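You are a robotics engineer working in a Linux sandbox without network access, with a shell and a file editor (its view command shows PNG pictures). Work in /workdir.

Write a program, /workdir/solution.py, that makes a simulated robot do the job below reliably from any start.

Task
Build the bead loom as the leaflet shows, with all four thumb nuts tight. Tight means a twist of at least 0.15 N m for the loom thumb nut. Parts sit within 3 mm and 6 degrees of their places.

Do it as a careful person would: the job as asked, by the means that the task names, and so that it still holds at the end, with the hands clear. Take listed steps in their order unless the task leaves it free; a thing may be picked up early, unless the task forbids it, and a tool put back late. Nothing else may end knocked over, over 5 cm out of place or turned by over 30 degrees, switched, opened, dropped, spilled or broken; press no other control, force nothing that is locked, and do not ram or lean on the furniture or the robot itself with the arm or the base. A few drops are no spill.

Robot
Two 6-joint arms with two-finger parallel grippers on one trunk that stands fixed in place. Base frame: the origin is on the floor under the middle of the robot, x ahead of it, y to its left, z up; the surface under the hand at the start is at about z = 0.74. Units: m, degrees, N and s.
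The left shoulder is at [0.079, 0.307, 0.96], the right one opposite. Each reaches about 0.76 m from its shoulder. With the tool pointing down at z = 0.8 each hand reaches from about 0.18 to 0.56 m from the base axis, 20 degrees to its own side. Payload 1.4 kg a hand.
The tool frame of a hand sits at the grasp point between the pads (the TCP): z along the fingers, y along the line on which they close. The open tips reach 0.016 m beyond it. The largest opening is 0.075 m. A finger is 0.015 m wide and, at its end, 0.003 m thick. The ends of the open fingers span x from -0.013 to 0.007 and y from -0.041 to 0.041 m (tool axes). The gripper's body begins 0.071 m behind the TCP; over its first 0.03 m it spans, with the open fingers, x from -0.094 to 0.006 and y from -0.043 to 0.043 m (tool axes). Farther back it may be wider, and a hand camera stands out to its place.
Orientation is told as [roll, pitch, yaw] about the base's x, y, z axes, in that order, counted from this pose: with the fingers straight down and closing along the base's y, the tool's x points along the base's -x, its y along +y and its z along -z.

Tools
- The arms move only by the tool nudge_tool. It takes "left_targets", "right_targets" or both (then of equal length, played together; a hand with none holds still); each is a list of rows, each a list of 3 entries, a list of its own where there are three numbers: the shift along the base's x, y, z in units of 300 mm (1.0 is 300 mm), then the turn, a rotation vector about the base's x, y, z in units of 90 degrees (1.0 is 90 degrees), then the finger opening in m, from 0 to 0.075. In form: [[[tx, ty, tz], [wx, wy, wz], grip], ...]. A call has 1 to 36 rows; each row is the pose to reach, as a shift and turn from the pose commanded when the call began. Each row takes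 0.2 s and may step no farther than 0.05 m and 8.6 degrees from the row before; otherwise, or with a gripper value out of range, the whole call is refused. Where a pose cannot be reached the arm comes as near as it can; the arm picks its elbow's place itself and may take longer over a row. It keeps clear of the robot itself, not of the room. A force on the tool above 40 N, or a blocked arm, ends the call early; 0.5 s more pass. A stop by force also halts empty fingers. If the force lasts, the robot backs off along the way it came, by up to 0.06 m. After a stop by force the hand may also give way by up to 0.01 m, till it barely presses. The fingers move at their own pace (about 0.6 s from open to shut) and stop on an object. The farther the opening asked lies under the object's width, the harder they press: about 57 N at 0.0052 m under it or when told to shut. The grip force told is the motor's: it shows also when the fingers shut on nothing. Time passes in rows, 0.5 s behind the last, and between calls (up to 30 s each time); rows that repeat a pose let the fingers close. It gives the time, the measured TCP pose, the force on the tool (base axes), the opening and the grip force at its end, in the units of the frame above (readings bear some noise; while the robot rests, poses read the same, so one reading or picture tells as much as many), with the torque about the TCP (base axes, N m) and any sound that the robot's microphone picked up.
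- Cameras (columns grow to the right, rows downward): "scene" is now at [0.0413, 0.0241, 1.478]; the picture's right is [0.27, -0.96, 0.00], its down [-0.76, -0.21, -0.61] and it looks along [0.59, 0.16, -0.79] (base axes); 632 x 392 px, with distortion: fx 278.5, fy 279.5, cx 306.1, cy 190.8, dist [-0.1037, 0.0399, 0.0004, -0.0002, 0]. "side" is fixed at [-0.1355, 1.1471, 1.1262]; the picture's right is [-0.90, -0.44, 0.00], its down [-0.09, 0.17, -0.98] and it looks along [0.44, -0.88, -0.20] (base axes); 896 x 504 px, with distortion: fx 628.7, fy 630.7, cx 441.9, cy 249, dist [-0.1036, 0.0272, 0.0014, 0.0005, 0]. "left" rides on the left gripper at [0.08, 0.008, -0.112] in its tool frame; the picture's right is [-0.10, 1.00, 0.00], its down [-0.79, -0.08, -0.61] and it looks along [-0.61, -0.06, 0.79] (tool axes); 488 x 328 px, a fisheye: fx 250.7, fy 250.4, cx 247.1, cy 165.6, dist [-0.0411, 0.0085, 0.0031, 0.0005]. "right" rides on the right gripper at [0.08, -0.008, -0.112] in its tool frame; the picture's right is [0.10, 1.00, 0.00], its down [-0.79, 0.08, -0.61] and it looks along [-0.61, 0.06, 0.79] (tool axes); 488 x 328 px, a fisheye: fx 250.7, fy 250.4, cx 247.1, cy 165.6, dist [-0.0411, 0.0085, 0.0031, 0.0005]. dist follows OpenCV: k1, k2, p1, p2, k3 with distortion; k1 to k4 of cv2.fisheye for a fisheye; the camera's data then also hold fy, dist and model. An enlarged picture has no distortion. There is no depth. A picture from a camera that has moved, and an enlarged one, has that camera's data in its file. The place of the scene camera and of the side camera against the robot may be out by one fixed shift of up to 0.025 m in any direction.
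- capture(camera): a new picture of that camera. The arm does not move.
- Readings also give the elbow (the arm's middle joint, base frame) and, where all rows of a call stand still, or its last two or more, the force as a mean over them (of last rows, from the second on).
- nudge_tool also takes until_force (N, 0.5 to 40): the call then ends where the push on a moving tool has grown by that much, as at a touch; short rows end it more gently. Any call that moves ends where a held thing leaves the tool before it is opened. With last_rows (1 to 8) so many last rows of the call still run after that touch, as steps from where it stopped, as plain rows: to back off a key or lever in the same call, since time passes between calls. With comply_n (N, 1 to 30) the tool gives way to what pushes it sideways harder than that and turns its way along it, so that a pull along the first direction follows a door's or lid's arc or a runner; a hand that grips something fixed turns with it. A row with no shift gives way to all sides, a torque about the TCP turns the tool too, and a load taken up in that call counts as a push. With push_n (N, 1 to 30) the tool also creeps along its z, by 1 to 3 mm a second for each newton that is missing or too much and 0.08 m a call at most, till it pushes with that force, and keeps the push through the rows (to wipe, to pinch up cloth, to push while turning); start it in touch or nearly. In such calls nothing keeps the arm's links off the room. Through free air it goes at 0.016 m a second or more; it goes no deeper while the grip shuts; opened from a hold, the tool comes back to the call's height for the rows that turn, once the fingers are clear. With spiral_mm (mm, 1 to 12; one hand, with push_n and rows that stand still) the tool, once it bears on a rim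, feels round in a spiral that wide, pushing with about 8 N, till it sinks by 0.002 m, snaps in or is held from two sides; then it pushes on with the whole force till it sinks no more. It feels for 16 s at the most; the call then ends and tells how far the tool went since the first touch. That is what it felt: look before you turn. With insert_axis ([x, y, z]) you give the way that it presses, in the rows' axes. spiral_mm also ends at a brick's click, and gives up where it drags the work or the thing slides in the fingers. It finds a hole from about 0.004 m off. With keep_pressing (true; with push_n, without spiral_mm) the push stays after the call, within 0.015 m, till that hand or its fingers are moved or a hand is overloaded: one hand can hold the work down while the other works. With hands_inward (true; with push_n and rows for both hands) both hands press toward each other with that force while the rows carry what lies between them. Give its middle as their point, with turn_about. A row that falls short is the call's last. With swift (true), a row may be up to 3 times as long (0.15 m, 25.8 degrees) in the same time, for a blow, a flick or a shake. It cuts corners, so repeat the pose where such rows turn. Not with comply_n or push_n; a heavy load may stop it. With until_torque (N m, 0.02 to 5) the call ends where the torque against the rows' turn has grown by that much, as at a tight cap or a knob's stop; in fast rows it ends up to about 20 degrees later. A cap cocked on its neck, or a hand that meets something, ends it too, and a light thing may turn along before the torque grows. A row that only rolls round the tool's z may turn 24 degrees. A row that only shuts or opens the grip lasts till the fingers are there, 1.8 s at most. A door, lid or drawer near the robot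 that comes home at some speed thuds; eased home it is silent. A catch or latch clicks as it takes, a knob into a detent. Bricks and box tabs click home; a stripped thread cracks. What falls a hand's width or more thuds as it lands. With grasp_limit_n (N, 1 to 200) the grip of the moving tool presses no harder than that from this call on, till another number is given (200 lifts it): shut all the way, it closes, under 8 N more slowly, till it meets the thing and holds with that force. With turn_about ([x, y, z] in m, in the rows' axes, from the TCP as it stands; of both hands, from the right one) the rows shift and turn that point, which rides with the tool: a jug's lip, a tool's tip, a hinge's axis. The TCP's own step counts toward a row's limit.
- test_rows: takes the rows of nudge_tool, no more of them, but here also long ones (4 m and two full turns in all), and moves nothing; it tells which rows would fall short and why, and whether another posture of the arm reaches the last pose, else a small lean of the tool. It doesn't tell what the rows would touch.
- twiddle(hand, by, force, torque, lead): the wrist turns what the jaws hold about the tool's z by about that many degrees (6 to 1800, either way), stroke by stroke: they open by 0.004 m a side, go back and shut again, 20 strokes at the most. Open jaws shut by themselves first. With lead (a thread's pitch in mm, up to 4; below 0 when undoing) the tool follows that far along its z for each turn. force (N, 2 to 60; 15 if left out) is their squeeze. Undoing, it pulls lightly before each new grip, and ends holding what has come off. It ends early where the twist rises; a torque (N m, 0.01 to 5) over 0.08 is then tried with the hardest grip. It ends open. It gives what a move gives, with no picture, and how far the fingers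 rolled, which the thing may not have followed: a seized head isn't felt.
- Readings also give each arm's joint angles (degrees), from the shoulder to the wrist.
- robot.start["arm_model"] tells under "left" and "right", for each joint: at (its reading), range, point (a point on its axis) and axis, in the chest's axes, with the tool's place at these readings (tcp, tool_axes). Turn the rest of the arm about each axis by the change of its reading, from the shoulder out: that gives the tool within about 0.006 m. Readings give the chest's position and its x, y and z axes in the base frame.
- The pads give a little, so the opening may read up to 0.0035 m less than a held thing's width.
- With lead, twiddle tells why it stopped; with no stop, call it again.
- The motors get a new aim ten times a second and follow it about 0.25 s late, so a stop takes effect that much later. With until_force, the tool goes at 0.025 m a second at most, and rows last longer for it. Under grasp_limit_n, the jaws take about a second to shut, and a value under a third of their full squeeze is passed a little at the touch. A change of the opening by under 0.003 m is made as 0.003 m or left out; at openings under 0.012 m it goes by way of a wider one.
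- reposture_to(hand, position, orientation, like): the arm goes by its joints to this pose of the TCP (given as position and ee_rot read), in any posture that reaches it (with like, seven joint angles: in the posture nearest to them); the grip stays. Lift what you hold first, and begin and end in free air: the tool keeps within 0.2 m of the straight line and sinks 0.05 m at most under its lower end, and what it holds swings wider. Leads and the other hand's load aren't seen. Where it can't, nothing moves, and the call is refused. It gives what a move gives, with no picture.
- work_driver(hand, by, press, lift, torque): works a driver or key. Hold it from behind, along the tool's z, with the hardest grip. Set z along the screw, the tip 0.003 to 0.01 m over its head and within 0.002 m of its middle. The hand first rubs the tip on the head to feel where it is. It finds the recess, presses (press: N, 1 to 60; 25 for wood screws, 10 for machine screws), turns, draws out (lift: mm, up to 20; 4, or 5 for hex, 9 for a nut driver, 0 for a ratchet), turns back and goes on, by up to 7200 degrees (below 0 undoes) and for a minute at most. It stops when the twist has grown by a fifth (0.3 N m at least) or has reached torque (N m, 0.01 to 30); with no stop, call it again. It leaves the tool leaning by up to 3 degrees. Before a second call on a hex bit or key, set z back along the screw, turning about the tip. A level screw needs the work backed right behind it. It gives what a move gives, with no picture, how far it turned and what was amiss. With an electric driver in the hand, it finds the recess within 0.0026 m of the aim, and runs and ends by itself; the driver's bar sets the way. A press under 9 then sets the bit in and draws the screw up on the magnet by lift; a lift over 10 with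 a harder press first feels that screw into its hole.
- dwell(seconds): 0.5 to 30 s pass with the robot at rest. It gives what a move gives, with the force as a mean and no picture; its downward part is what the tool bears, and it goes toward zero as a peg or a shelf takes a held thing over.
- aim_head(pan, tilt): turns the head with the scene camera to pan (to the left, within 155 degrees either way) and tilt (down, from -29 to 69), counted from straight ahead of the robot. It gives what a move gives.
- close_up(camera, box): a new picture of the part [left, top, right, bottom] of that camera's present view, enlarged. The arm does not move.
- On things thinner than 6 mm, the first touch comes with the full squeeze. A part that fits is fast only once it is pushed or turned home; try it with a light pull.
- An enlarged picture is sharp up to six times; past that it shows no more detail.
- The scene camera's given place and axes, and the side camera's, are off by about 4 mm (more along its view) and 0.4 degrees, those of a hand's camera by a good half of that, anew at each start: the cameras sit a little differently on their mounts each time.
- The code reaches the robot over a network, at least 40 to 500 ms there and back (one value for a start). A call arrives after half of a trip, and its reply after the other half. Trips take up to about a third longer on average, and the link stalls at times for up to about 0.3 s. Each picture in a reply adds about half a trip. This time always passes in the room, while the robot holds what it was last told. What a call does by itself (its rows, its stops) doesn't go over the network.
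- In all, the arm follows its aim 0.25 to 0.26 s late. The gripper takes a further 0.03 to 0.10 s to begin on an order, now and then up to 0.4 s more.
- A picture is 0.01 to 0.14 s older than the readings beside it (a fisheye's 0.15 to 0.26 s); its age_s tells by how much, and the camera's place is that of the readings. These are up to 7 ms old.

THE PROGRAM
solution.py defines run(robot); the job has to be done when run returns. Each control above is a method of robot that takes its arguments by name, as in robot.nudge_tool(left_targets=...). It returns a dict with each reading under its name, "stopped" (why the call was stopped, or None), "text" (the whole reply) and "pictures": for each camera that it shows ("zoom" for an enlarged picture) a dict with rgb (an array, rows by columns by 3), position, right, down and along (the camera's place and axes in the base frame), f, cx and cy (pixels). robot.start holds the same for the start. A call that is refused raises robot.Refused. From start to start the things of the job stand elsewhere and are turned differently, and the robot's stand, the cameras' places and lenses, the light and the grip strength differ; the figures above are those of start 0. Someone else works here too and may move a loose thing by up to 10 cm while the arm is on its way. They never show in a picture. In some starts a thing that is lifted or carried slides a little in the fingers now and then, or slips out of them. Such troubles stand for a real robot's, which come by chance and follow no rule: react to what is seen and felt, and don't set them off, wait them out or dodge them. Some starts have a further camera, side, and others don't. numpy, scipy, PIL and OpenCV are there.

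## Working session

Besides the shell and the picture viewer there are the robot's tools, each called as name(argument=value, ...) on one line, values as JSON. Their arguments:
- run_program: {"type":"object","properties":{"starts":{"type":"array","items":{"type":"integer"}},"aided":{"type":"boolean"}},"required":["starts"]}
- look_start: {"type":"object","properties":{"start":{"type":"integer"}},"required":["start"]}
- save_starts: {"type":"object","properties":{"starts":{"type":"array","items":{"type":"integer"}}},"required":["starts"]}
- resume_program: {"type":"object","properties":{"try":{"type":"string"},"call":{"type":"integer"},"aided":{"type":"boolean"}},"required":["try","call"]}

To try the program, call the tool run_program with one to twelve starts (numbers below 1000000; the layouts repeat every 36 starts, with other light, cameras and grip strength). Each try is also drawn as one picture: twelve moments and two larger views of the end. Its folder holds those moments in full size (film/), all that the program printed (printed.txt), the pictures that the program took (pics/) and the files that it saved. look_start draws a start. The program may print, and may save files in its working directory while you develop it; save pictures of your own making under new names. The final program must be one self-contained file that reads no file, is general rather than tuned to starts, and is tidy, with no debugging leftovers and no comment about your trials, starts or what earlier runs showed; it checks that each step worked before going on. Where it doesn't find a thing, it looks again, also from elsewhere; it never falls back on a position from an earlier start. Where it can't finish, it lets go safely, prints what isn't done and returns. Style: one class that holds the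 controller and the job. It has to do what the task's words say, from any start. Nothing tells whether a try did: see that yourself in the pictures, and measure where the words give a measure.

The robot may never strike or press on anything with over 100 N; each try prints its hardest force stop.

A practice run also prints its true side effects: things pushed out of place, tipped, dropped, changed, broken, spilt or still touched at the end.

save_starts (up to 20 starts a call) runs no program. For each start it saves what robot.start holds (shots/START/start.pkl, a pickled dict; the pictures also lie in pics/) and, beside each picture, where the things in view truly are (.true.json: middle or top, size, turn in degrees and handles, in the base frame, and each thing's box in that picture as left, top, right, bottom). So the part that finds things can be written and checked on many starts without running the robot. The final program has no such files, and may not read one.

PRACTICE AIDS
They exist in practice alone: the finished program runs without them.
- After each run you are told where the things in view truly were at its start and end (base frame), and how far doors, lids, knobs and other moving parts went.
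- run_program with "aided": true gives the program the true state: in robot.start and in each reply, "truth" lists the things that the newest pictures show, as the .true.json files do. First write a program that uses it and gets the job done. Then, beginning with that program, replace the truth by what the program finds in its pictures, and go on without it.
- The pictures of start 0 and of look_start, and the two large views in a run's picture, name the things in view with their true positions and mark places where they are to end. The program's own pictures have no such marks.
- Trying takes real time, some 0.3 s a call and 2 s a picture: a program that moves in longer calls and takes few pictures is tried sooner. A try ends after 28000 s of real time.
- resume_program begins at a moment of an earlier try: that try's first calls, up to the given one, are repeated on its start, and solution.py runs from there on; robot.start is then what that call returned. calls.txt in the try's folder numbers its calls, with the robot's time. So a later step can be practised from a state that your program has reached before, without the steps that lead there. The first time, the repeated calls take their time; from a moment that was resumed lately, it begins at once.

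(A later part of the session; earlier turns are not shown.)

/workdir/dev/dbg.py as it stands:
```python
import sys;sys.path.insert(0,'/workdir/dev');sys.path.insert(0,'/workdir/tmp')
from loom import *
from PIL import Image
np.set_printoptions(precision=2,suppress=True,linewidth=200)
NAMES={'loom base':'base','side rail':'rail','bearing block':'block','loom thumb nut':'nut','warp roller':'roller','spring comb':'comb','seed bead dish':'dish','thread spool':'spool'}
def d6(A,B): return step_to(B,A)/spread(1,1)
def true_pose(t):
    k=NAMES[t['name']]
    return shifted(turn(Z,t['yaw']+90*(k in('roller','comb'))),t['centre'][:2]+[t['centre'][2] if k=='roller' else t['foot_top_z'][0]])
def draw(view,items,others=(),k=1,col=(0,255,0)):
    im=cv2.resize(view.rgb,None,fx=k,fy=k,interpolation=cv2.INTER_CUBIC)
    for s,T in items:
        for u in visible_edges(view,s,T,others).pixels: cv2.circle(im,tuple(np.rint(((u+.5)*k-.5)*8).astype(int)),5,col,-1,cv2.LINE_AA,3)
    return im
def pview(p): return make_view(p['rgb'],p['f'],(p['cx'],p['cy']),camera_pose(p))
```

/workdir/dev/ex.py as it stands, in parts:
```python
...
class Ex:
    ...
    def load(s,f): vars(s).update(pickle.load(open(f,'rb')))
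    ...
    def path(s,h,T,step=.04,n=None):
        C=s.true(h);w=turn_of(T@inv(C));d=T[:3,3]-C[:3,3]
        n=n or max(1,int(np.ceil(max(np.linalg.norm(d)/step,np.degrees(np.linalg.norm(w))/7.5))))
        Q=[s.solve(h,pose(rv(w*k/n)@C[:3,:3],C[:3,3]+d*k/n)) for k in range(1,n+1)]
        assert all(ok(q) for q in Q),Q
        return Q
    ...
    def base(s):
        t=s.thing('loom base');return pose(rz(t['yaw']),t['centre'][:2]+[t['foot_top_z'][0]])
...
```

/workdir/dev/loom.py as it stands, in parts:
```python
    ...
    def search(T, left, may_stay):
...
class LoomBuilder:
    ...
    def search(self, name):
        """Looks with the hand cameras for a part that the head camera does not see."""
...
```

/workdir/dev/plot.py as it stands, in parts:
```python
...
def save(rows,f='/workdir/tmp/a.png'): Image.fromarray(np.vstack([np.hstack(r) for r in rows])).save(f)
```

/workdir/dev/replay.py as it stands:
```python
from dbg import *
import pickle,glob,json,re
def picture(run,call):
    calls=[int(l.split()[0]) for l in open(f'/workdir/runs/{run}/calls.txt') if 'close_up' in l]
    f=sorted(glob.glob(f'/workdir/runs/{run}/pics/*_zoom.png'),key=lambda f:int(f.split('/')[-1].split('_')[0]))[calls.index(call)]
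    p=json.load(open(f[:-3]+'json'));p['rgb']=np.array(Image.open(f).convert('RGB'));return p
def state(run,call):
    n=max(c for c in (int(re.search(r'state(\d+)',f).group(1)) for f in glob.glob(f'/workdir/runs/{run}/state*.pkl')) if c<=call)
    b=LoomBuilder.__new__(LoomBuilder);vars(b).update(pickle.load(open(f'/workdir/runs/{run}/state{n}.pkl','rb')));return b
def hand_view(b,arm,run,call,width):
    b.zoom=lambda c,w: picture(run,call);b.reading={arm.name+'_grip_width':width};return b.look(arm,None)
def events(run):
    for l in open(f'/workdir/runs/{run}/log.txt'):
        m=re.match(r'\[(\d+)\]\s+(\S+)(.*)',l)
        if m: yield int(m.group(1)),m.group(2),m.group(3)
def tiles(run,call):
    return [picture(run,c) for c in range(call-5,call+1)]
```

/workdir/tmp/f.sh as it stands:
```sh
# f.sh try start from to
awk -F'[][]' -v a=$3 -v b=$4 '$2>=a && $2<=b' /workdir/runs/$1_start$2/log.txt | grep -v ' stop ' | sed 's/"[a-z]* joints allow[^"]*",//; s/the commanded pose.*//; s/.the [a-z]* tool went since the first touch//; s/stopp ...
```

```bash
cd /workdir; export OMP_NUM_THREADS=1 OPENBLAS_NUM_THREADS=1; bash tmp/f.sh 032 25 30 112 220; cat runs/032_start25/printed.txt | head
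```

```text
[31] mount s0.56 n230 [2.1 0.7 -1.2 -0. -0. 0.1]
[33] world s0.51 n305 [13. 4.2 -1.4 0.3 -0.9 1.4]
[35] world s0.57 n278 [-1.1 1.6 1.6 0. 0.4 0.2]
[37] world s0.54 n260 [0.2 0.3 0.5 -0.3 0.3 -0.1]
[39] world s0.54 n306 [1.2 1.9 1.8 0.1 -0.2 -0. ]
[41] world s0.55 n243 [0.2 -0.9 -0.1 0.3 0.1 -0.1]
[42] error right [0.3 -0.1 -0. 0.9 -0.3 -1.7 -8.4 -6. -0.3]
[42] SURVEY t 97 16 base [658.9 -51.9 748.5] [1.2 -0.1 91.5] gone [] new []
[42] BASE [658.9 -51.9 748.5]
[42] CARRY dish [425. 84.3 750. ] -> [460. 300. 750.] left cost 0.3 tilt 0 grasp [-1.5 0. 24.5] q [-31. 51. 78. 46. -2. -12.] [-5. 40. 99. 36. -2. -84.]
[44] world s0.54 n238 [0. 1.4 -0.3 -0.3 0.4 -0. ]
[44] near s0.61 n131 [0.3 -0.2 -0.6 -0.3 -0.5 0. ]
[47] settle 3 [-0.3 0.9 0.6 -0. 0.1 0.1]
[48] feel 2.9 [0.7 0.7 2.9 0.2 0.1 0. ] [0.5, 0.9, -0.4]
[48] settle 0 [0.7 0.7 2.9 0.2 0.1 0. ]
[49] shut [0.0426]
[52] held s0.52 n137 [-1.2 -0.1 -0.7 0. -0.4 0. ]
[52] world s0.47 n242 [-1.5 0.1 -1.2 0.5 0.1 -0.1]
[54] feel 0.8 [-0.7 2.1 0.9 -0.1 -0.1 0.2] [0.6, -0.7, 0.3]
[63] SURVEY t 134 16 base [659. -51.9 748.4] [1.2 -0.1 91.5] gone [] new []
[63] BASE [659. -51.9 748.4]
[63] CARRY spool [528.9 -153.6 750.1] -> [440. -460. 740.] right cost 0.6 tilt 1 grasp [-1.5 0. 20.5] q [13. 63. 56. 59. -0. -86.] [-28. 45. 94. 40. 0. -91.]
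[65] world s0.56 n222 [-0.4 -0.7 -0.1 0.2 0. 0. ]
[65] near s0.61 n100 [-0.5 0.1 0.2 -0.3 0.3 0. ]
[68] settle 3 [0.6 -0.8 -0.7 -0.1 0. -0.2]
[69] feel -0.5 [1.1 0.8 -0.5 -0. 0.1 0.2] [5.1, 0.8, -0.1]
[69] settle 0 [1.1 0.8 -0.5 -0. 0.1 0.2]
[70] shut [0.0288]
[73] held s0.44 n134 [0.7 0.2 -1.5 0.1 0.2 -0. ]
[73] world s0.56 n183 [0.3 0.8 -0.9 0.4 1. 0.5]
[75] feel 1.4 [-1.2 0.7 1.3 0.1 0.3 0.3] [-1.3, 1.3, 1.6]
[84] SURVEY t 167 16 base [659. -51.9 748.3] [1.2 -0.1 91.5] gone [] new []
[84] BASE [659. -51.9 748.3]
[86] world s0.59 n331 [2.7 0.4 0.6 -0.3 -0.3 0.2]
[88] feel -3.0 [-0.7 2.8 -2.7 0.1 0.2 -0.1] [0.8, -0.9, 0.6]
[90] world s0.57 n313 [1.4 -0.3 0.4 -0. -0.5 -0.2]
[92] feel -1.1 [0.2 -1.3 -1.1 -0.1 -0. 0. ] [-0.2, 0.2, -0.3]
[93] shut [0.0045, 0.0045]
[105] SURVEY t 215 16 base [472.4 1.1 749.8] [0.2 -0.1 89.3] gone [('rail', None), ('rail', None), ('roller', None), ('roller', None), ('dish', None), ('comb', None), ('block', None), ('block', None), ('block', None), ('
[105] CARRY rail [540. 192.3 750.1] -> 1 left cost 0.3 tilt 20 grasp [-3.6 0. 29.6] q [-13. 48. 83. 25. 3. 13.] [-33. 57. 61. 46. -19. -55.]
[107] world s0.57 n275 [1.1 0.9 -1.2 0.1 -0.1 0.1]
[107] near s0.58 n208 [0.4 1.5 -0.3 2. 0. 0. ]
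[108] settle 1 [-0.1 0.3 -0.5 0.1 0.2 -0.3]
[109] feel -0.9 [-1.5 -0.1 -0.9 -0.2 -0.2 0. ] [0.4, 0.7, 0.9]
[109] settle 0 [-1.5 -0.1 -0.9 -0.2 -0.2 0. ]
[110] shut [0.0174]

Setback: the roller does not lie as it was seen
Setback: the block does not go into its place
The loom is built and its four nuts are tight.
```

```bash
cd /workdir; sed -n 263,462p src/e_plan.py
```

```text
        costs, goals = costs[free > .007], goals[free > .007]
        way = way_out(goals @ g.tools[i], .02)
        costs += pose_costs(arm, way) - .6 * (angle((T @ g.tools[i])[:3, 2], -Z) / 45) ** 2
        j = np.argsort(costs)[:300]
        costs = costs[j] + way_crowding(around, [way[0][j]], g.widths[i] + 2 * g.rooms[i])
        options += [(c, i, goal) for c, goal in zip(costs, goals[j]) if np.isfinite(c)]
    moves = []
    for cost, i, goal in sorted(options, key=lambda option: option[0]):
        if all(norm(step_to(goal @ g.tools[i], other.goal @ g.tools[other.grasp]) / spread(90, 40)) > 1 for other in moves):
            moves.append(Record(arm=arm, grasp=i, start=picks.poses[i], opening=picks.openings[i], goal=goal,
                                end=righted(k, goal, rest[0]), place=None, cost=cost))
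        if len(moves) == most:
            break
    return moves


def plan_move(arms, scene, part, places, keep_clear, detours=3):
    """The next move that takes the part toward one of the places: there, or to a spot on the way."""
    k, around = KINDS[part.kind], obstacles(scene, part)
    seats = {(arm.name, place): place_options(arm, scene, k, place, around) for arm in arms for place in places}
    room = free_room(scene, around, keep_clear)

    def search(T, left, may_stay):
        moves = [Record(cost=np.inf)]
        picks = {arm.name: pick_options(arm, scene, k, T, around) for arm in arms}
        for arm in arms:
            pick = picks[arm.name]
            for place in places:
                seat = seats[arm.name, place]
                costs = pick.costs + seat.costs + k.grasps.costs
                i = costs.argmin()
                moves.append(Record(arm=arm, grasp=i, start=pick.poses[i], opening=pick.openings[i],
                                    goal=seat.poses[i], place=place, cost=costs[i]))
        now = rest_of(k, T)
        if left == detours > 0 and k.size < .03 and min(pick.costs.min() for pick in picks.values()) > 3:
            for arm in arms:
                rough_picks(arm, scene, k, T, around, picks[arm.name])
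        for rest in range(now + may_stay):
            if left and min(move.cost for move in moves) > (DETOUR + 1.5) * (rest + 1) + 1:
                ways = [move for arm in arms for move in set_downs(arm, k, picks[arm.name], k.rests[rest], around, room, 3)]
                for move in sorted(ways, key=lambda way: way.cost)[:4 if rest == 0 else 2]:
                    move.cost += DETOUR + search(move.end, left - 1, rest == 0 and rest < now).cost
                    moves.append(move)
        return min(moves, key=lambda move: move.cost)

    return search(part.T, detours, True)


def footprint(s, poses, margin):
    """The cells within margin of the ground that a shape covers on a straight way through these poses."""
    cells = np.stack(cells_of(apply(np.array(poses), s.edges[:, :3]).reshape(-1, 3))[::-1], -1)
    mask = cv2.fillConvexPoly(np.zeros(GRID.shape[:2], np.uint8), cv2.convexHull(cells.astype(np.int32)), 1)
    return widened(mask, round(margin / CELL)) > 0


def loom_zone(base):
    """Where nothing should be set down: close to the loom or behind it."""
    return footprint(BASE, [base, shifted(base, .3 * X)], .025)


def farthest_reach(base):
    """How far the nearer arm has to reach for the hardest place, counted as for a nut."""
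    places = apply(base, np.c_[STUDS + [PEG, RING], np.zeros(6)] * MM)
    out = np.min([norm((places - shoulder(side))[:, :2], axis=1) for side in (-1, 1)], axis=0)
    return max(out[:4].max(), out[4:].max() - .035)


def plan_base(scene):
    """Where the base has to go for all its places to be in reach, its way there, and the parts in that way."""
    rim = scene.board[0, 3] - BOARD_WIDTH / 2
    heading = turn(Z, 90 * np.sign(scene.base[1, 0]))
    loose = [(part, cells_of(apply(part.T, KINDS[part.kind].shape.edges[::3, :3])))
             for part in scene.parts if part.place is None]
    options = []
    for x in np.arange(.435, .49, .01):
        for y in np.arange(-.06, .061, .01):
            goal = shifted(heading, [x, y, BOARD_TOP])
            if farthest_reach(goal) < .523:
                sweep = footprint(BASE, [scene.base, goal], .01) & ~footprint(BASE, [scene.base], .004)
                sweep |= footprint(BASE, [goal], .014)
                in_way = [part for part, cells in loose if sweep[cells].any()]
                overhang = max(rim - apply(goal, np.c_[STUDS, np.zeros(4)] * MM)[:, 0].min(), rim + .04 - x, 0)
                cost = (max(farthest_reach(goal) - .49, 0) / .02) ** 2 + (overhang / .01) ** 2
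                cost += sum(1 + 25 * KINDS[part.kind].size for part in in_way) + 3 * norm(step_to(scene.base, goal)[:3])
                options.append(Record(goal=goal, sweep=sweep, in_way=in_way, cost=cost))
    return min(options, key=lambda option: option.cost)


def plan_aside(arms, scene, part, shift):
    """The move that takes a part out of the base's way, to a spot from which it can go on later."""
    k, around = KINDS[part.kind], obstacles(scene, part)
    keep_clear = widened(shift.sweep.astype(np.uint8), 5).astype(bool) | loom_zone(shift.goal)
    room, now = free_room(scene, around, keep_clear), rest_of(k, part.T)
    moves = [Record(cost=np.inf)]
    for arm in arms:
        picks = pick_options(arm, scene, k, part.T, around)
        if picks.costs.min() > 3 and k.size < .03:
            rough_picks(arm, scene, k, part.T, around, picks)
        for rest in range(now + 1):
            for move in set_downs(arm, k, picks, k.rests[rest], around, room, 2):
                there = Record(**{**vars(part), "T": move.end})
                later = Record(**{**vars(scene), "base": shift.goal, "parts": [p for p in scene.parts if p is not part]})
                onward = plan_move(arms, later, there, range(len(k.places)), keep_clear, 0).cost
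                move.cost += min(onward, DETOUR + 4) + DETOUR * rest
                moves.append(move)
    return min(moves, key=lambda move: move.cost)


def over_stud(base, stud, height, depth, yaws, tilt):
    """Tool poses that close on a stud's axis at that height, with the tips depth beyond it (mm)."""
    centre = point(base, np.r_[stud, height] * MM)
    return attitude(centre, yaws, tilt) @ pose(position=Z * depth * MM - FINGERTIP)


def plan_handles(arms, scene, goal):
    """For each arm, the grasp on one of the two nearer studs by which it carries the base."""
    def where(stud):
        return point(scene.base, np.r_[stud, 0] * MM)

    pair = min((STUDS[:2], STUDS[2:]), key=lambda studs: where(np.mean(studs, axis=0))[0])
    around, grasps = obstacles(scene), []
    square = np.arctan(-scene.base[0, 0] / scene.base[1, 0]) / DEG
    for arm in arms:
        stud = max(pair, key=lambda stud: arm.side * where(stud)[1])
        yaws = square - arm.side * np.arange(-10, 41, 10)
        tools = np.vstack([over_stud(scene.base, stud, height, depth, yaws, tilt)
                           for height, depth in ((50, 10), (68, 6), (74, 4)) for tilt in range(0, 61, 5)])
        way, later = way_out(tools, .03), way_out(goal @ inv(scene.base) @ tools, .03)
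        costs = pose_costs(arm, way + later) + way_crowding(around, way[:1], STUD_OPENING) + 20 * tools[:, 2, 3]
        grasps.append(tools[costs.argmin()] if np.isfinite(costs.min()) else None)
    return grasps


def lifted_base(T, hands, base):
    """A pose of the base, raised and tipped up behind so that its feet clear the board's rim though it sags."""
    between = point(T @ inv(base), hands)
    tipped = turn(Y, -40 * (T[0, 3] - between[0])) @ shifted(T, -between)
    return shifted(tipped, between + .013 * Z)


def plan_strokes(arms, scene, nut):
    """The arm and the longest clockwise run of tool poses in which its fingers can turn the nut."""
    around, yaws = obstacles(scene, nut), np.arange(180, -181, -5)
    options = []
    for arm in arms:
        for tilt in range(0, 41, 5):
            tools = over_stud(scene.base, STUDS[nut.place], 74.5 + tilt / 20, 6, yaws, tilt)
            costs = pose_costs(arm, way_out(tools, .015)[:2]) + way_crowding(around, [tools], NUT_OPENING)
            for elbow, extra in ((50, 0), (38, 2)):
                free = np.r_[False, np.isfinite(costs) & (joints_for(arm, tools)[:, 2] > elbow), False]
                for first, last in np.flatnonzero(np.diff(free)).reshape(-1, 2):
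                    spare = max(0, last - first - 37) // 2
                    run = np.s_[first + spare:last - spare]
                    options.append((160 / len(tools[run]) + costs[run].mean() + extra, arm, tools[run]))
    return min(options, key=lambda option: option[0], default=(0, None, ()))[1:]


def spaced(side, stops, shift=.042, degrees=7.2):
    """Rows of joint angles that lead through the stops in steps no longer than these."""
    rows = []
    for a, b in zip(stops, stops[1:]):
        T = forward(side, np.linspace(a, b, 13))
        turns = Rotation.from_matrix(T[1:, :3, :3] @ np.swapaxes(T[:-1, :3, :3], 1, 2)).magnitude() / DEG
        longest = max(norm(np.diff(T[:, :3, 3], axis=0), axis=1).max() / shift, turns.max() / degrees)
        rows += list(np.linspace(a, b, int(12 * longest) + 2)[1:])
    return np.array(rows)


def straight(start, goal, shift):
    """Poses on the straight way to goal, at most that shift apart."""
    step = step_to(start, goal)
    n = int(max(norm(step[:3]) / shift, norm(step[3:]) / DEG / 6)) + 1
    return np.array([moved(start, step * (i + 1) / n) for i in range(n)])


def raised(arm, T, points, level, pull):
    """Joint angles that lift the points to that level, nearer to the shoulder by pull or as far as needed."""
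    lift = level - apply(T, points)[:, 2].min()
    inward = unit((shoulder(arm.side) - T[:3, 3]) * [1, 1, 0])
    if lift <= 0:
        return joints_for(arm, T)
    q = joints_for(arm, shifted(T, Z * lift + np.outer(pull + np.arange(0, .2, .01), inward)))
    return np.clip(q[np.argmax(q[:, 2] > 38)], *JOINT_LIMITS.T)


def route(arm, around, q, goal, points):
    """Stops on a way to the goal on which the points, given in the tool's frame, stay well above everything."""
    options = []
    for pull in (0, .05, .1):
        for level in np.arange(.85 if arm.load is None else .81, 1, .03):
            stops = [q, *[raised(arm, T, points, level, pull) for T in (tool_at(arm, q), goal)], joints_for(arm, goal)]
            way = apply(tool_at(arm, np.vstack([q, spaced(arm.side, stops, .01, 3)])), points)
            gaps = (way[..., 2] - around.widened[-1][cells_of(way)]).min(1)
            wanted = np.min([gaps[end] - .002 + .4 * norm(way - way[end], axis=-1).min(1) for end in (0, -1)], axis=0)
            options.append(((np.minimum(wanted, .02) - gaps).max(), stops))
            if options[-1][0] <= 0:
                return stops
    return min(options, key=lambda option: option[0])[1]
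```

```bash
cd /workdir; export OMP_NUM_THREADS=1 OPENBLAS_NUM_THREADS=1; awk '$1>=88 && $1<=98' runs/032_start25/motion.txt | cut -c1-200; cat > tmp/q3.py <<'EOF'
import sys;sys.path.insert(0,'dev')
from replay import *
for run in sorted(d[5:] for t in ('026','027','028','029','032') for d in glob.glob(f'runs/{t}_start*')):
    cs=sorted(int(re.search(r'state(\d+)',f).group(1)) for f in glob.glob(f'runs/{run}/state*.pkl'))
    if not cs: continue
    out=[];prev=None
    for c in cs:
        S=pickle.load(open(f'runs/{run}/state{c}.pkl','rb'))['scene']
        if prev is not None:
            if norm(S.board[:3,3]-prev.board[:3,3])>.0015 or norm(S.base[:3,3]-prev.base[:3,3])>.04: out.append((c,'board',((S.board-prev.board)[:2,3]*1000).round(),'base',(prev.base[:2,3]*1000).round(),(S.base[:2,3]*1000).round(),'far rim',round(prev.board[0,3]*1000+150)))
        prev=S
    print(run,*out)
ims=[np.array(Image.open(f'runs/032_start25/s{c:04d}.jpg').resize((1000,517))) for c in (84,105)]
Image.fromarray(np.vstack(ims)).save('tmp/o.png')
EOF
python3 tmp/q3.py | sed 's/array//g' | cut -c1-300
```

```text
88 1 0 0 8 -0.010184 0.01168 -0.1105 0.007198 0.004564 0.002566 0.5928 0.0382 0.8138 -4.5 -34.4 -5.8 0.8 -0.9 0.6
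89 -1 0 0 17 1.17412 0.904283 -0.463502 -0.050408 -0.270097 0.461672 0.5818 -0.1468 0.8639 -0.5 -25.3 13.5 -1.0 0.4 -0.2
91 -1 0 0 3 0.067733 -0.005632 -0.091098 0.001589 -0.012355 -0.009142 0.6023 -0.146 0.8374 -0.5 -26.4 12.8 -3.4 0.0 -0.1
92 -1 0 0 8 -0.010057 -0.002927 -0.111535 -0.004015 0.005772 0.003715 0.601 -0.148 0.8044 -0.8 -26.1 13.0 -0.2 0.2 -0.3
93 1 0 0 1 0 0 0 0 0 0 0.5918 0.035 0.8136 -4.9 -34.5 -6.0 1.2 -0.8 0.0
93 -1 0 0 1 0 0 0 0 0 0 0.6005 -0.1455 0.8034 -0.4 -25.9 13.1 -3.1 -0.9 0.2
94 1 0 0 26 -0.61717 0.162662 0.000404 -0.011767 -0.007024 -0.018123 0.4042 0.0883 0.8122 -5.1 -35.0 -7.0 -2.8 1.3 0.1
94 -1 0 0 26 -0.62478 0.195334 0.000532 0.006981 -0.00655 -0.017179 0.4086 -0.0879 0.8027 -0.1 -26.1 11.7 -2.5 -0.8 0.9
95 1 0 0 1 0 0 0 0 0 0 0.4054 0.0876 0.8133 -5.1 -35.2 -7.1 -0.8 0.6 0.3
95 -1 0 0 1 0 0 0 0 0 0 0.411 -0.0888 0.8014 -0.4 -26.1 11.6 -0.2 0.5 0.3
96 1 0 0 6 -0.07573 0.005966 0.214088 0.000896 -0.002768 -0.002113 0.3872 0.0901 0.8734 -5.7 -35.5 -6.7 1.6 -0.5 0.6
97 -1 0 0 6 -0.063047 0.001197 0.214198 -0.000858 0.003122 0.005658 0.3958 -0.0896 0.8631 -0.5 -25.9 11.7 0.7 0.3 -0.8
98 1 0 0 18 -0.624432 1.43413 0.424151 -0.063416 0.341398 0.588417 0.1981 0.5215 1.001 -0.5 -5.3 45.5 0.1 -0.6 -0.5
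029_start10 (104, 'board', ([0., 0.]), 'base', ([601., -12.]), ([427., -18.]), 'far rim', 701)
029_start11 (142, 'board', ([0., 0.]), 'base', ([602., -76.]), ([426., -20.]), 'far rim', 702)
029_start12 (82, 'board', ([0., 0.]), 'base', ([605.,  93.]), ([427.,  57.]), 'far rim', 702)
029_start14 (101, 'board', ([0., 0.]), 'base', ([617., -31.]), ([446.,  -1.]), 'far rim', 717)
029_start15 (85, 'board', ([0., 0.]), 'base', ([625., -24.]), ([458.,  -1.]), 'far rim', 726)
029_start17 (82, 'board', ([0., 0.]), 'base', ([515., -12.]), ([429., -33.]), 'far rim', 612)
029_start18 (102, 'board', ([0., 0.]), 'base', ([651.,  25.]), ([467.,  20.]), 'far rim', 721)
029_start19 (84, 'board', ([0., 0.]), 'base', ([519.,  19.]), ([432.,   0.]), 'far rim', 620)
032_start20 (63, 'board', ([0., 0.]), 'base', ([497., -38.]), ([455.,   4.]), 'far rim', 594)
032_start21 (63, 'board', ([0., 0.]), 'base', ([495.,  -9.]), ([429.,  20.]), 'far rim', 593)
032_start22 (82, 'board', ([0., 0.]), 'base', ([506.,  23.]), ([428.,   1.]), 'far rim', 603)
032_start23 (82, 'board', ([0., 0.]), 'base', ([628.,  42.]), ([447.,  12.]), 'far rim', 729)
032_start24 (102, 'board', ([0., 0.]), 'base', ([589., -24.]), ([426.,  -1.]), 'far rim', 686)
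032_start25 (105, 'board', ([-12.,   1.]), 'base', ([659., -52.]), ([472.,   1.]), 'far rim', 703)
032_start39 (76, 'board', ([0., 0.]), 'base', ([578.,   6.]), ([466.,  -9.]), 'far rim', 658)
032_start41 (157, 'board', ([-3., -1.]), 'base', ([665.,  95.]), ([479.,  10.]), 'far rim', 718)
032_start45 (120, 'board', ([0., 0.]), 'base', ([553.,  19.]), ([428.,  -0.]), 'far rim', 653)
032_start47 (146, 'board', ([0., 0.]), 'base', ([618., -60.]), ([445., -10.]), 'far rim', 719)
032_start50 (102, 'board', ([0., 0.]), 'base', ([629., -32.]), ([457.,  -1.]), 'far rim', 729)
032_start51 (86, 'board', ([0., 0.]), 'base', ([617., -25.]), ([446.,  -1.]), 'far rim', 719)
```

View /workdir/tmp/o.png

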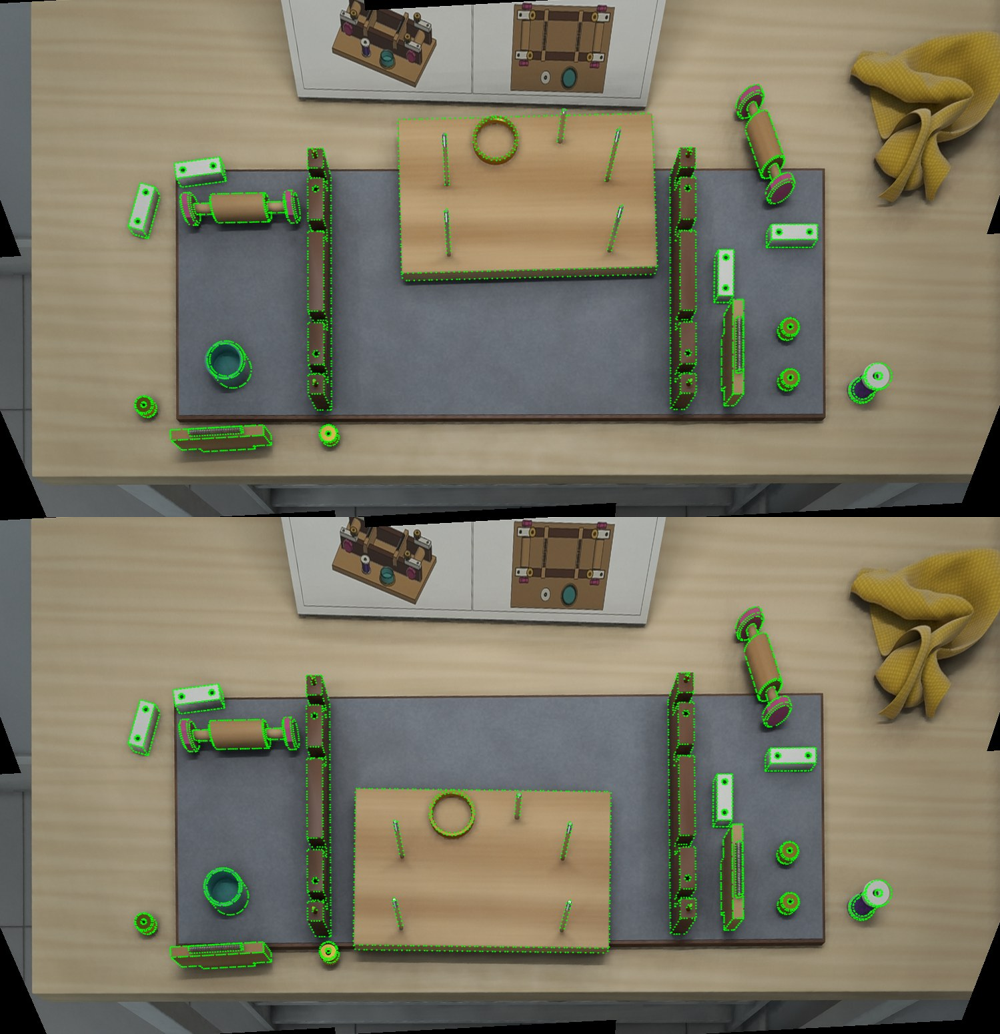

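```bash
cd /workdir; export OMP_NUM_THREADS=1 OPENBLAS_NUM_THREADS=1; bash tmp/f.sh 032 25 325 440 150 | grep -v settle | head -90
```

```text
[329] SURVEY t 548 16 base [472.8 1.1 749.6] [0.1 0.4 89.4] gone [] new []
[329] CARRY block [653.2 408.3 740.7] -> 3 left cost 1.3 tilt 25 grasp [-24.5 0. 18.5] q [13. 71. 44. 38. -13. -26.] [-16. 41. 85. 42. -26. -72.]
[331] world s0.55 n204 [0.5 5. 1.3 0.4 0.6 0.2]
[331] near s0.51 n78 [0.2 -0.1 -0.2 -0.1 -0. -0. ]
[335] feel -0.8 [0.7 1. -0.8 0.1 -0.2 0. ] [1.4, 0.6, 0.3]
[336] shut [0.0171]
[339] held s0.48 n55 [-4. -0.2 -0.6 0.1 0.2 0.2] s0.49 n54 [-0.4 -0.1 0.2 0.1 0.2 0.1]
[339] world s0.48 n202 [-1.3 -1.6 2. 0.4 0.1 -0.1]
[341] held s0.48 n54 [-0.4 -0. 0.2 0. 0.2 0. ]
[341] world s0.49 n186 [-0.1 0.1 -0.3 0.2 -0.1 0.1]
[346] dip 0 ON -2.4 [-0.1 -0.2] [0.1, 0.5, 2.5]
[349] dip 1 ON -1.7 [1.7 0.5] [1.3, 0.7, 2.6]
[353] dip 2 ON -1.5 [1.2 -2.7] [-0.3, -0.3, 3.2]
[357] dip 3 ON -2.4 [-0.2 3.4] [-2.0, 1.7, 2.3]
[360] held s0.46 n57 [-0.6 0. 0.1 0. -2.9 -0. ]
[360] world s0.47 n189 [-0.1 0. -0.1 -0.1 -0. 0.1]
[363] dip 4 ON 0.8 [-1.4 -0.5] [-0.6, 0.2, 2.0]
[367] dip 5 ON -1.0 [1.2 -0.7] [0.7, 0.1, 2.5]
[371] dip 6 ON -1.5 [-2.1 2.9] [1.0, 0.6, 2.2]
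[375] dip 7 ON -1.2 [-3.2 -3.1] [-0.7, 0.3, 3.6]
[378] held s0.50 n59 [0.2 0.1 -0. -0. -4.9 -0.1] s0.52 n59 [0. 0.1 0.4 -0. -0.7 -0. ]
[378] world s0.47 n194 [0.1 1.1 -0.6 0. -0. 0. ]
[381] dip 8 ON 0.7 [2.9 -0.2] [1.3, 1.0, 3.6]
[385] dip 9 ON -2.0 [-2.6 1.6] [1.9, -0.4, 3.6]
[389] dip 10 ON -1.4 [2.4 -3. ] [0.7, 0.3, 3.2]
[393] dip 11 ON -2.3 [2.5 3.5] [2.2, -1.2, 2.4]
[396] held s0.53 n59 [0.7 0. 0. -0. -3. -0. ]
[396] world s0.49 n183 [-0.1 -1. 1.1 0. -0.1 -0. ]
[399] dip 12 ON -0.2 [-0.4 -2.4] [0.7, 0.5, 3.1]
[402] dip 13 ON -1.1 [4.2 -1.1] [0.9, -0.4, 2.3]
[406] dip 14 ON -1.9 [-3.2 3.7] [-0.1, 1.7, 2.6]
[410] dip 15 ON -0.9 [1. -4.4] [1.7, -0.4, 2.1]
[411] SETBACK RuntimeError('the block does not go into its place')
[415] feel 1.3 [1.4 1.8 1.7 -0. 0.2 -0. ] [1.3, 0.6, 0.6]
[424] SURVEY t 664 16 base [472.7 1.1 749.7] [0.1 0.4 89.4] gone [('block', None)] new ['block[656.2 402.8 740. ]m0.91']
[424] CARRY block [679.7 337.9 750. ] -> 3 left cost 2.3 tilt 35 grasp [0. 10.7 18.7] q [4. 65. 56. 19. 1. 4.] [-27. 28. 110. 4. 13. 23.]
[426] world s0.50 n242 [2.1 1.2 -0.7 0.3 -0.2 0.1]
[426] near s0.43 n109 [-0. 0. -0. 0.2 -0.2 -0.1]
[431] feel 0.7 [-0.6 -0.2 0.7 0.2 0.1 0. ] [-1.1, -0.4, 1.0]
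[432] shut [0.0528]
[435] held s0.42 n103 [-2.4 -0. -0.1 0. -0.3 -0. ]
[435] world s0.46 n271 [1.3 0.6 0.8 -0.1 -0.1 0.2]
[437] held s0.43 n106 [-2.2 -0. -0.2 0. -1.3 -0. ]
[437] world s0.45 n260 [-0.5 -0.2 -0.9 0. 0.1 -0.1]
[439] dip 0 ON -2.0 [1.5 -0.8] [-0.2, -1.8, 3.1]
```

```bash
cd /workdir; export OMP_NUM_THREADS=1 OPENBLAS_NUM_THREADS=1; bash tmp/f.sh 032 39 798 990 170 | grep -v settle | head -120
```

```text
[799] held s0.48 n126 [-2. -0.1 -0.1 0. -0.4 0. ]
[799] world s0.39 n244 [1.3 0.5 1. -0.2 -0.4 0.3]
[801] gauge 1 ON -1.7 [0.8 2.6] [0.2, 0.0, 1.6]
[804] held s0.48 n124 [-2. -0.2 -0.2 0.1 0. -0. ]
[804] world s0.38 n234 [-1. -1.6 0.7 0. -0. -0.1]
[808] dip 0 in -3.5 [1. -0.6] [-0.3, 0.5, 1.3]
[810] feel 6.1 [0.5 -0.5 6.1 -0.1 -0.1 0. ] [-0.1, 0.1, 4.6]
[811] held s0.39 n124 [-2.1 -0.1 -0.2 0. 0.2 0. ]
[811] world s0.40 n224 [0.4 0.3 -0.6 0.1 0. -0.1]
[815] dip 1 ON -1.7 [-1.5 1.5] [-1.1, 0.2, 4.0]
[819] dip 2 in -2.8 [-0. -2.] [0.5, 0.3, 2.3]
[821] feel 6.7 [0. -0.2 6.7 -0.1 -0.2 -0.2] [0.1, 0.4, 5.6]
[822] held s0.39 n124 [-2. -0.1 -0.2 0. 0.4 0. ]
[822] world s0.40 n222 [-0.4 -0.4 -0.3 -0.1 0.1 -0.1]
[826] dip 3 in -2.5 [1.7 1.6] [-0.7, 0.0, 2.3]
[828] feel 7.1 [0.2 0.1 7.1 -0. 0. 0. ] [-1.7, -0.3, 5.2]
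[829] held s0.39 n124 [-2.2 -0.1 -0.1 0. 0.4 0. ]
[829] world s0.39 n224 [0.4 0.5 0.3 -0. 0.1 0.1]
[832] held s0.38 n124 [-2. -0.1 -0.1 0.1 0.2 -0. ]
[832] world s0.39 n224 [0. -0.2 0.7 0. -0.2 0. ]
[835] dip 4 in -3.5 [-0.9 -1.2] [0.1, 0.1, 1.4]
[837] feel 6.1 [0.3 -0.4 6.1 0. -0. -0.1] [-0.7, 0.5, 4.5]
[838] held s0.38 n124 [-2.1 -0.1 -0.1 0. 0.4 0. ]
[838] world s0.40 n223 [-0.1 -0.4 -0.8 -0. 0.1 -0.1]
[842] dip 5 in -3.1 [2.2 -1.3] [-0.6, 0.3, 1.7]
[844] feel 6.4 [-0. -0.2 6.4 -0.1 -0.1 -0. ] [-0.2, 0.9, 6.5]
[845] held s0.39 n124 [-2.2 -0.1 -0. -0. 0.4 0. ]
[845] world s0.39 n228 [0.1 0.6 -0.4 0.1 0.1 0.1]
[849] dip 6 ON -0.8 [-0.7 2.3] [-0.3, 0.6, 1.1]
[853] dip 7 ON -1.2 [1. -4.6] [-2.2, 0.7, 0.6]
[856] held s0.47 n125 [-1.9 -0.1 -0.3 0. 0. 0. ]
[856] world s0.38 n237 [0.3 0.2 1.3 -0.1 -0.2 -0. ]
[859] dip 8 ON -2.1 [3. 2.2] [-1.8, 1.2, 0.6]
[863] dip 9 in -3.3 [-1.3 0.2] [0.6, -0.1, 1.5]
[865] feel 5.9 [0.3 0.1 5.9 -0.1 -0.3 -0. ] [-0.8, 0.5, 6.0]
[866] held s0.38 n123 [-2. -0.1 -0.2 0. 0.5 0. ]
[866] world s0.40 n224 [-0.5 -0.2 -1.1 0.1 0.1 0. ]
[870] dip 10 ON -2.4 [1. -2.9] [0.7, -0.7, 2.8]
[874] dip 11 ON -0.3 [4. 2.7] [0.9, -1.1, 2.7]
[877] held s0.45 n124 [-2.2 -0.2 -0. 0.1 0.4 0. ]
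[877] world s0.39 n224 [-0.5 -1.4 2. -0.2 -0.1 -0. ]
[880] dip 12 ON -2.5 [-2.9 -1.9] [2.6, -1.8, 2.5]
[884] dip 13 ON -1.8 [4. -1.1] [-2.1, 1.5, 2.3]
[888] dip 14 in -3.4 [-0.5 2.8] [0.1, 0.6, -0.4]
[890] feel 6.0 [0.3 -0. 6. 0.1 0.1 0. ] [-1.7, 1.3, 4.9]
[891] held s0.37 n124 [-2.3 -0.1 0.2 0.1 0.8 -0. ]
[891] world s0.39 n228 [0.6 1.4 -1.6 0.2 0.1 0. ]
[895] dip 15 ON -0.4 [0.7 -4.9] [1.4, -0.3, 3.4]
[896] SETBACK RuntimeError('the dish does not go into its place')
[899] feel -0.5 [0.1 0.7 -0.5 0. 0.1 -0. ] [0.0, 0.0, 0.6]
[908] SURVEY t 1610 16 base [466.6 -8.6 748.7] [0.5 -0.2 90.5] gone [] new []
[908] CARRY dish [367.9 175.9 749.9] -> 0 left cost 0.3 tilt 20 grasp [-5.7 0. 23.2] q [-19. 23. 130. 8. -3. -11.] [-29. 61. 56. 45. 5. 13.]
[910] world s0.45 n171 [-0.7 0.3 -0. 0. 0.3 -0. ]
[910] near s0.54 n125 [0.8 -0.6 -1.1 -0.6 -0.1 0. ]
[910] SETBACK RuntimeError('the dish does not lie as it was seen')
[917] SURVEY t 1621 16 base [466.6 -8.6 748.8] [0.5 -0.1 90.5] gone [] new []
[917] CARRY dish [369.5 175.2 769.5] -> [432.9 232.9 772. ] left cost 9.5 tilt 36 grasp [-7.1 0. -0.7] q [1. 52. 96. 53. -30. 52.] [-24. 31. 129. -6. 50. 56.]
[919] world s0.50 n249 [-2.5 0.4 2.4 0.2 0.8 -0.1]
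[919] near s0.58 n111 [-0.1 -0. -0.8 0.2 -0. 0. ]
[919] SETBACK RuntimeError('the dish does not lie as it was seen')
[926] SURVEY t 1635 16 base [466.6 -8.6 748.8] [0.5 -0.2 90.5] gone [] new []
[926] CARRY dish [368.8 175.5 749.3] -> 0 left cost 0.3 tilt 20 grasp [-5.7 0. 23.2] q [-19. 23. 130. 8. -3. -11.] [-29. 61. 56. 45. 5. 13.]
[928] world s0.45 n182 [-0.1 0.8 -0.2 -0. 0.2 0. ]
[928] near s0.54 n127 [0.9 -0.7 -0.5 -1.2 -0.1 -0. ]
[931] feel -0.1 [0.6 0.2 -0.1 -0.2 -0. 0.2] [-0.4, 0.5, 1.5]
[932] shut [0.0429]
[935] held s0.48 n126 [-2.1 -0.2 0.3 -0.1 -0.2 0.1]
[935] world s0.40 n239 [0. -0.5 0.2 -0.1 -0.1 0. ]
[937] gauge 1 ON -2.2 [2.4 2.4] [0.5, -1.3, 1.8]
[940] held s0.47 n125 [-2. -0.3 0.2 -0.1 0.5 0.1]
[940] world s0.39 n231 [-0. -0.3 0.8 -0.1 -0.1 0. ]
[945] dip 0 in -4.4 [1.5 -1.2] [-0.3, -0.2, 1.9]
[947] feel 5.2 [-0.1 -0. 5.2 -0.2 -0.3 -0.1] [-0.1, 0.0, 4.9]
[948] held s0.35 n124 [-1.9 -0.1 0. -0.1 0.7 0. ]
[948] world s0.40 n227 [0. 0.1 -0.6 0. -0. -0.1]
[957] SURVEY t 1679 16 base [466.7 -8.7 748.8] [0.4 -0.1 90.4] gone [] new []
[957] CARRY spool [440. -420. 772.] -> 0 right cost 0.3 tilt 20 grasp [-2.9 0. 19.7] q [-18. 36. 110. 18. 15. 46.] [31. 61. 56. 43. -10. -29.]
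[959] world s0.57 n251 [-1.1 0.1 -0.9 -0.4 0.4 -0.2]
[959] near s0.49 n120 [-0.3 -0.2 0.4 0. -0. -0.6]
[963] feel 0.2 [-0.2 0.4 0.2 -0.1 0.1 0.4] [-0.2, -0.7, 1.1]
[964] shut [0.0282]
[967] held s0.48 n145 [-0.6 -0.1 -0.2 0.1 0.2 0. ]
[967] world s0.48 n250 [2.1 -0.3 1.6 -0.1 0.1 -0.5]
[969] held s0.49 n145 [-0.5 -0.1 -0.4 0. -0. 0. ]
[969] world s0.49 n245 [-1. 0.6 -0. -0.1 0.1 0. ]
[973] dip 0 ON -2.1 [1.3 0.7] [0.4, 0.3, 1.2]
[977] dip 1 in -7.0 [-1.1 1.1] [2.9, 1.7, -0.1]
[978] feel 3.8 [0.3 0.3 3.7 -0.1 -0. -0. ] [-0.6, 0.6, 3.3]
[979] held s0.29 n147 [-0.4 0.1 -0.2 -0.1 0.4 0. ]
[979] world s0.47 n218 [0. 1.1 -0.4 0.1 -0.2 0.3]
[988] SURVEY t 1721 16 base [466.8 -8.8 748.8] [0.4 -0.1 90.4] gone [] new []
[988] END 246 MB 230 s cpu
```

```bash
cd /workdir; export OMP_NUM_THREADS=1 OPENBLAS_NUM_THREADS=1; awk '/^\[79[0-9]\]/{p=1} p' runs/032_start39/log.txt | grep -E 'sits|CARRY|gauge' | cut -c1-160; cat > tmp/q4.py <<'EOF'
import sys;sys.path.insert(0,'dev')
from replay import *
ims=[np.array(Image.open(f'runs/032_start39/v{c:04d}.jpg')) for c in (804,811,838,910,919,948)]
Image.fromarray(np.vstack([np.hstack(ims[:3]),np.hstack(ims[3:])])).save('tmp/o.png')
EOF
python3 tmp/q4.py; for r in runs/029_start* runs/032_start*; do echo -n "$r " | cut -c6- | tr -d '\n'; awk '/CARRY dish.*-> 0 /{p=1} /CARRY spool/{p=0} p' $r/log.txt | grep -E 'sits|gauge' | sed -E 's/.*gauge (-?1) (..) ([-0-9.]+).*/g\3/; s/.*sits (True|False) \[([^]]*)\].*/\1(\2)/' | tr '\n' ' ' | cut -c1-200; echo; done | grep .
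```

```text
[790] CARRY dish [367.9 175.9 749.9] -> 0 left cost 0.3 tilt 20 grasp [-5.7  0.  23.2] q [-16.  29. 118.  33. -20. -90.] [-29.  61.  57.  45.   5.  13.]
[801]   gauge 1 ON -1.7 [0.8 2.6] [0.2, 0.0, 1.6]
[0]   sits False [ 1.2 -1.4  3.7] [-0.1 -0.   0. ]
[0]   sits False [ 0.2 -1.8  4. ] [-0.2 -0.1  0. ]
[0]   sits False [1.5 1.1 3.7] [-0.2  0.1  0. ]
[0]   sits False [-0.6 -1.2  3.9] [-0.  -0.2 -0. ]
[0]   sits False [ 2.2 -2.2  3.8] [-0.3 -0.1  0. ]
[0]   sits False [-0.4  0.5  4. ] [-0.3 -0.4  0. ]
[0]   sits False [-0.9  1.5  4.5] [-0.1  0.1  0. ]
[908] CARRY dish [367.9 175.9 749.9] -> 0 left cost 0.3 tilt 20 grasp [-5.7  0.  23.2] q [-19.  23. 130.   8.  -3. -11.] [-29.  61.  56.  45.   5.  13.]
[917] CARRY dish [369.5 175.2 769.5] -> [432.9 232.9 772. ] left cost 9.5 tilt 36 grasp [-7.1  0.  -0.7] q [  1.  52.  96.  53. -30.  52.] [-24.  31. 129.  -6. 
[926] CARRY dish [368.8 175.5 749.3] -> 0 left cost 0.3 tilt 20 grasp [-5.7  0.  23.2] q [-19.  23. 130.   8.  -3. -11.] [-29.  61.  56.  45.   5.  13.]
[937]   gauge 1 ON -2.2 [2.4 2.4] [0.5, -1.3, 1.8]
[0]   sits True [ 1.3 -1.2  2.9] [-0.4 -0.5  0. ]
[957] CARRY spool [ 440. -420.  772.] -> 0 right cost 0.3 tilt 20 grasp [-2.9  0.  19.7] q [-18.  36. 110.  18.  15.  46.] [ 31.  61.  56.  43. -10. -29.]
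[0]   sits True [-1.1  0.5  1.1] [-0.2  0.4  0. ]
029_start10 True(-4.1 -1.6 -0.1) 
029_start11 
029_start12 True(1.5 0.  0.1) 
029_start14 True(-0.9  0.2 -2.4) 
029_start15 True( 1.1 -0.   0.6) 
029_start17 True( 0.3 -0.4 -0.2) 
029_start18 True( 0.5 -0.2  0.2) 
029_start19 True(-0.3 -0.1 -0.9) 
032_start20 g-5.2 g-5.6 True(-0.3  0.2 -0.3) 
032_start21 g-3.3 True( 0.2 -0.5  1.8) 
032_start22 g-1.7 True(-0.1 -0.   0.5) 
032_start23 g-2.4 True(-0.7  0.5  0.5) 
032_start24 g-3.2 True(0.8 0.3 0.5) 
032_start25 g-0.9 True( 0.7 -1.   2. ) 
032_start39 g-1.7 False( 1.2 -1.4  3.7) False( 0.2 -1.8  4. ) False(1.5 1.1 3.7) False(-0.6 -1.2  3.9) False( 2.2 -2.2  3.8) False(-0.4  0.5  4. ) False(-0.9  1.5  4.5) g-2.2 True( 1.3 -1.2  2.9) 
032_start41 g-2.0 True( 0.8 -1.6  2.1) 
032_start45 g-2.6 True(-0.2 -0.4  0.1) 
032_start47 g-2.9 True(-1.2 -0.  -1.7) 
032_start50 
032_start51 g-1.0 True(-0.3  0.6  0.8) 
```

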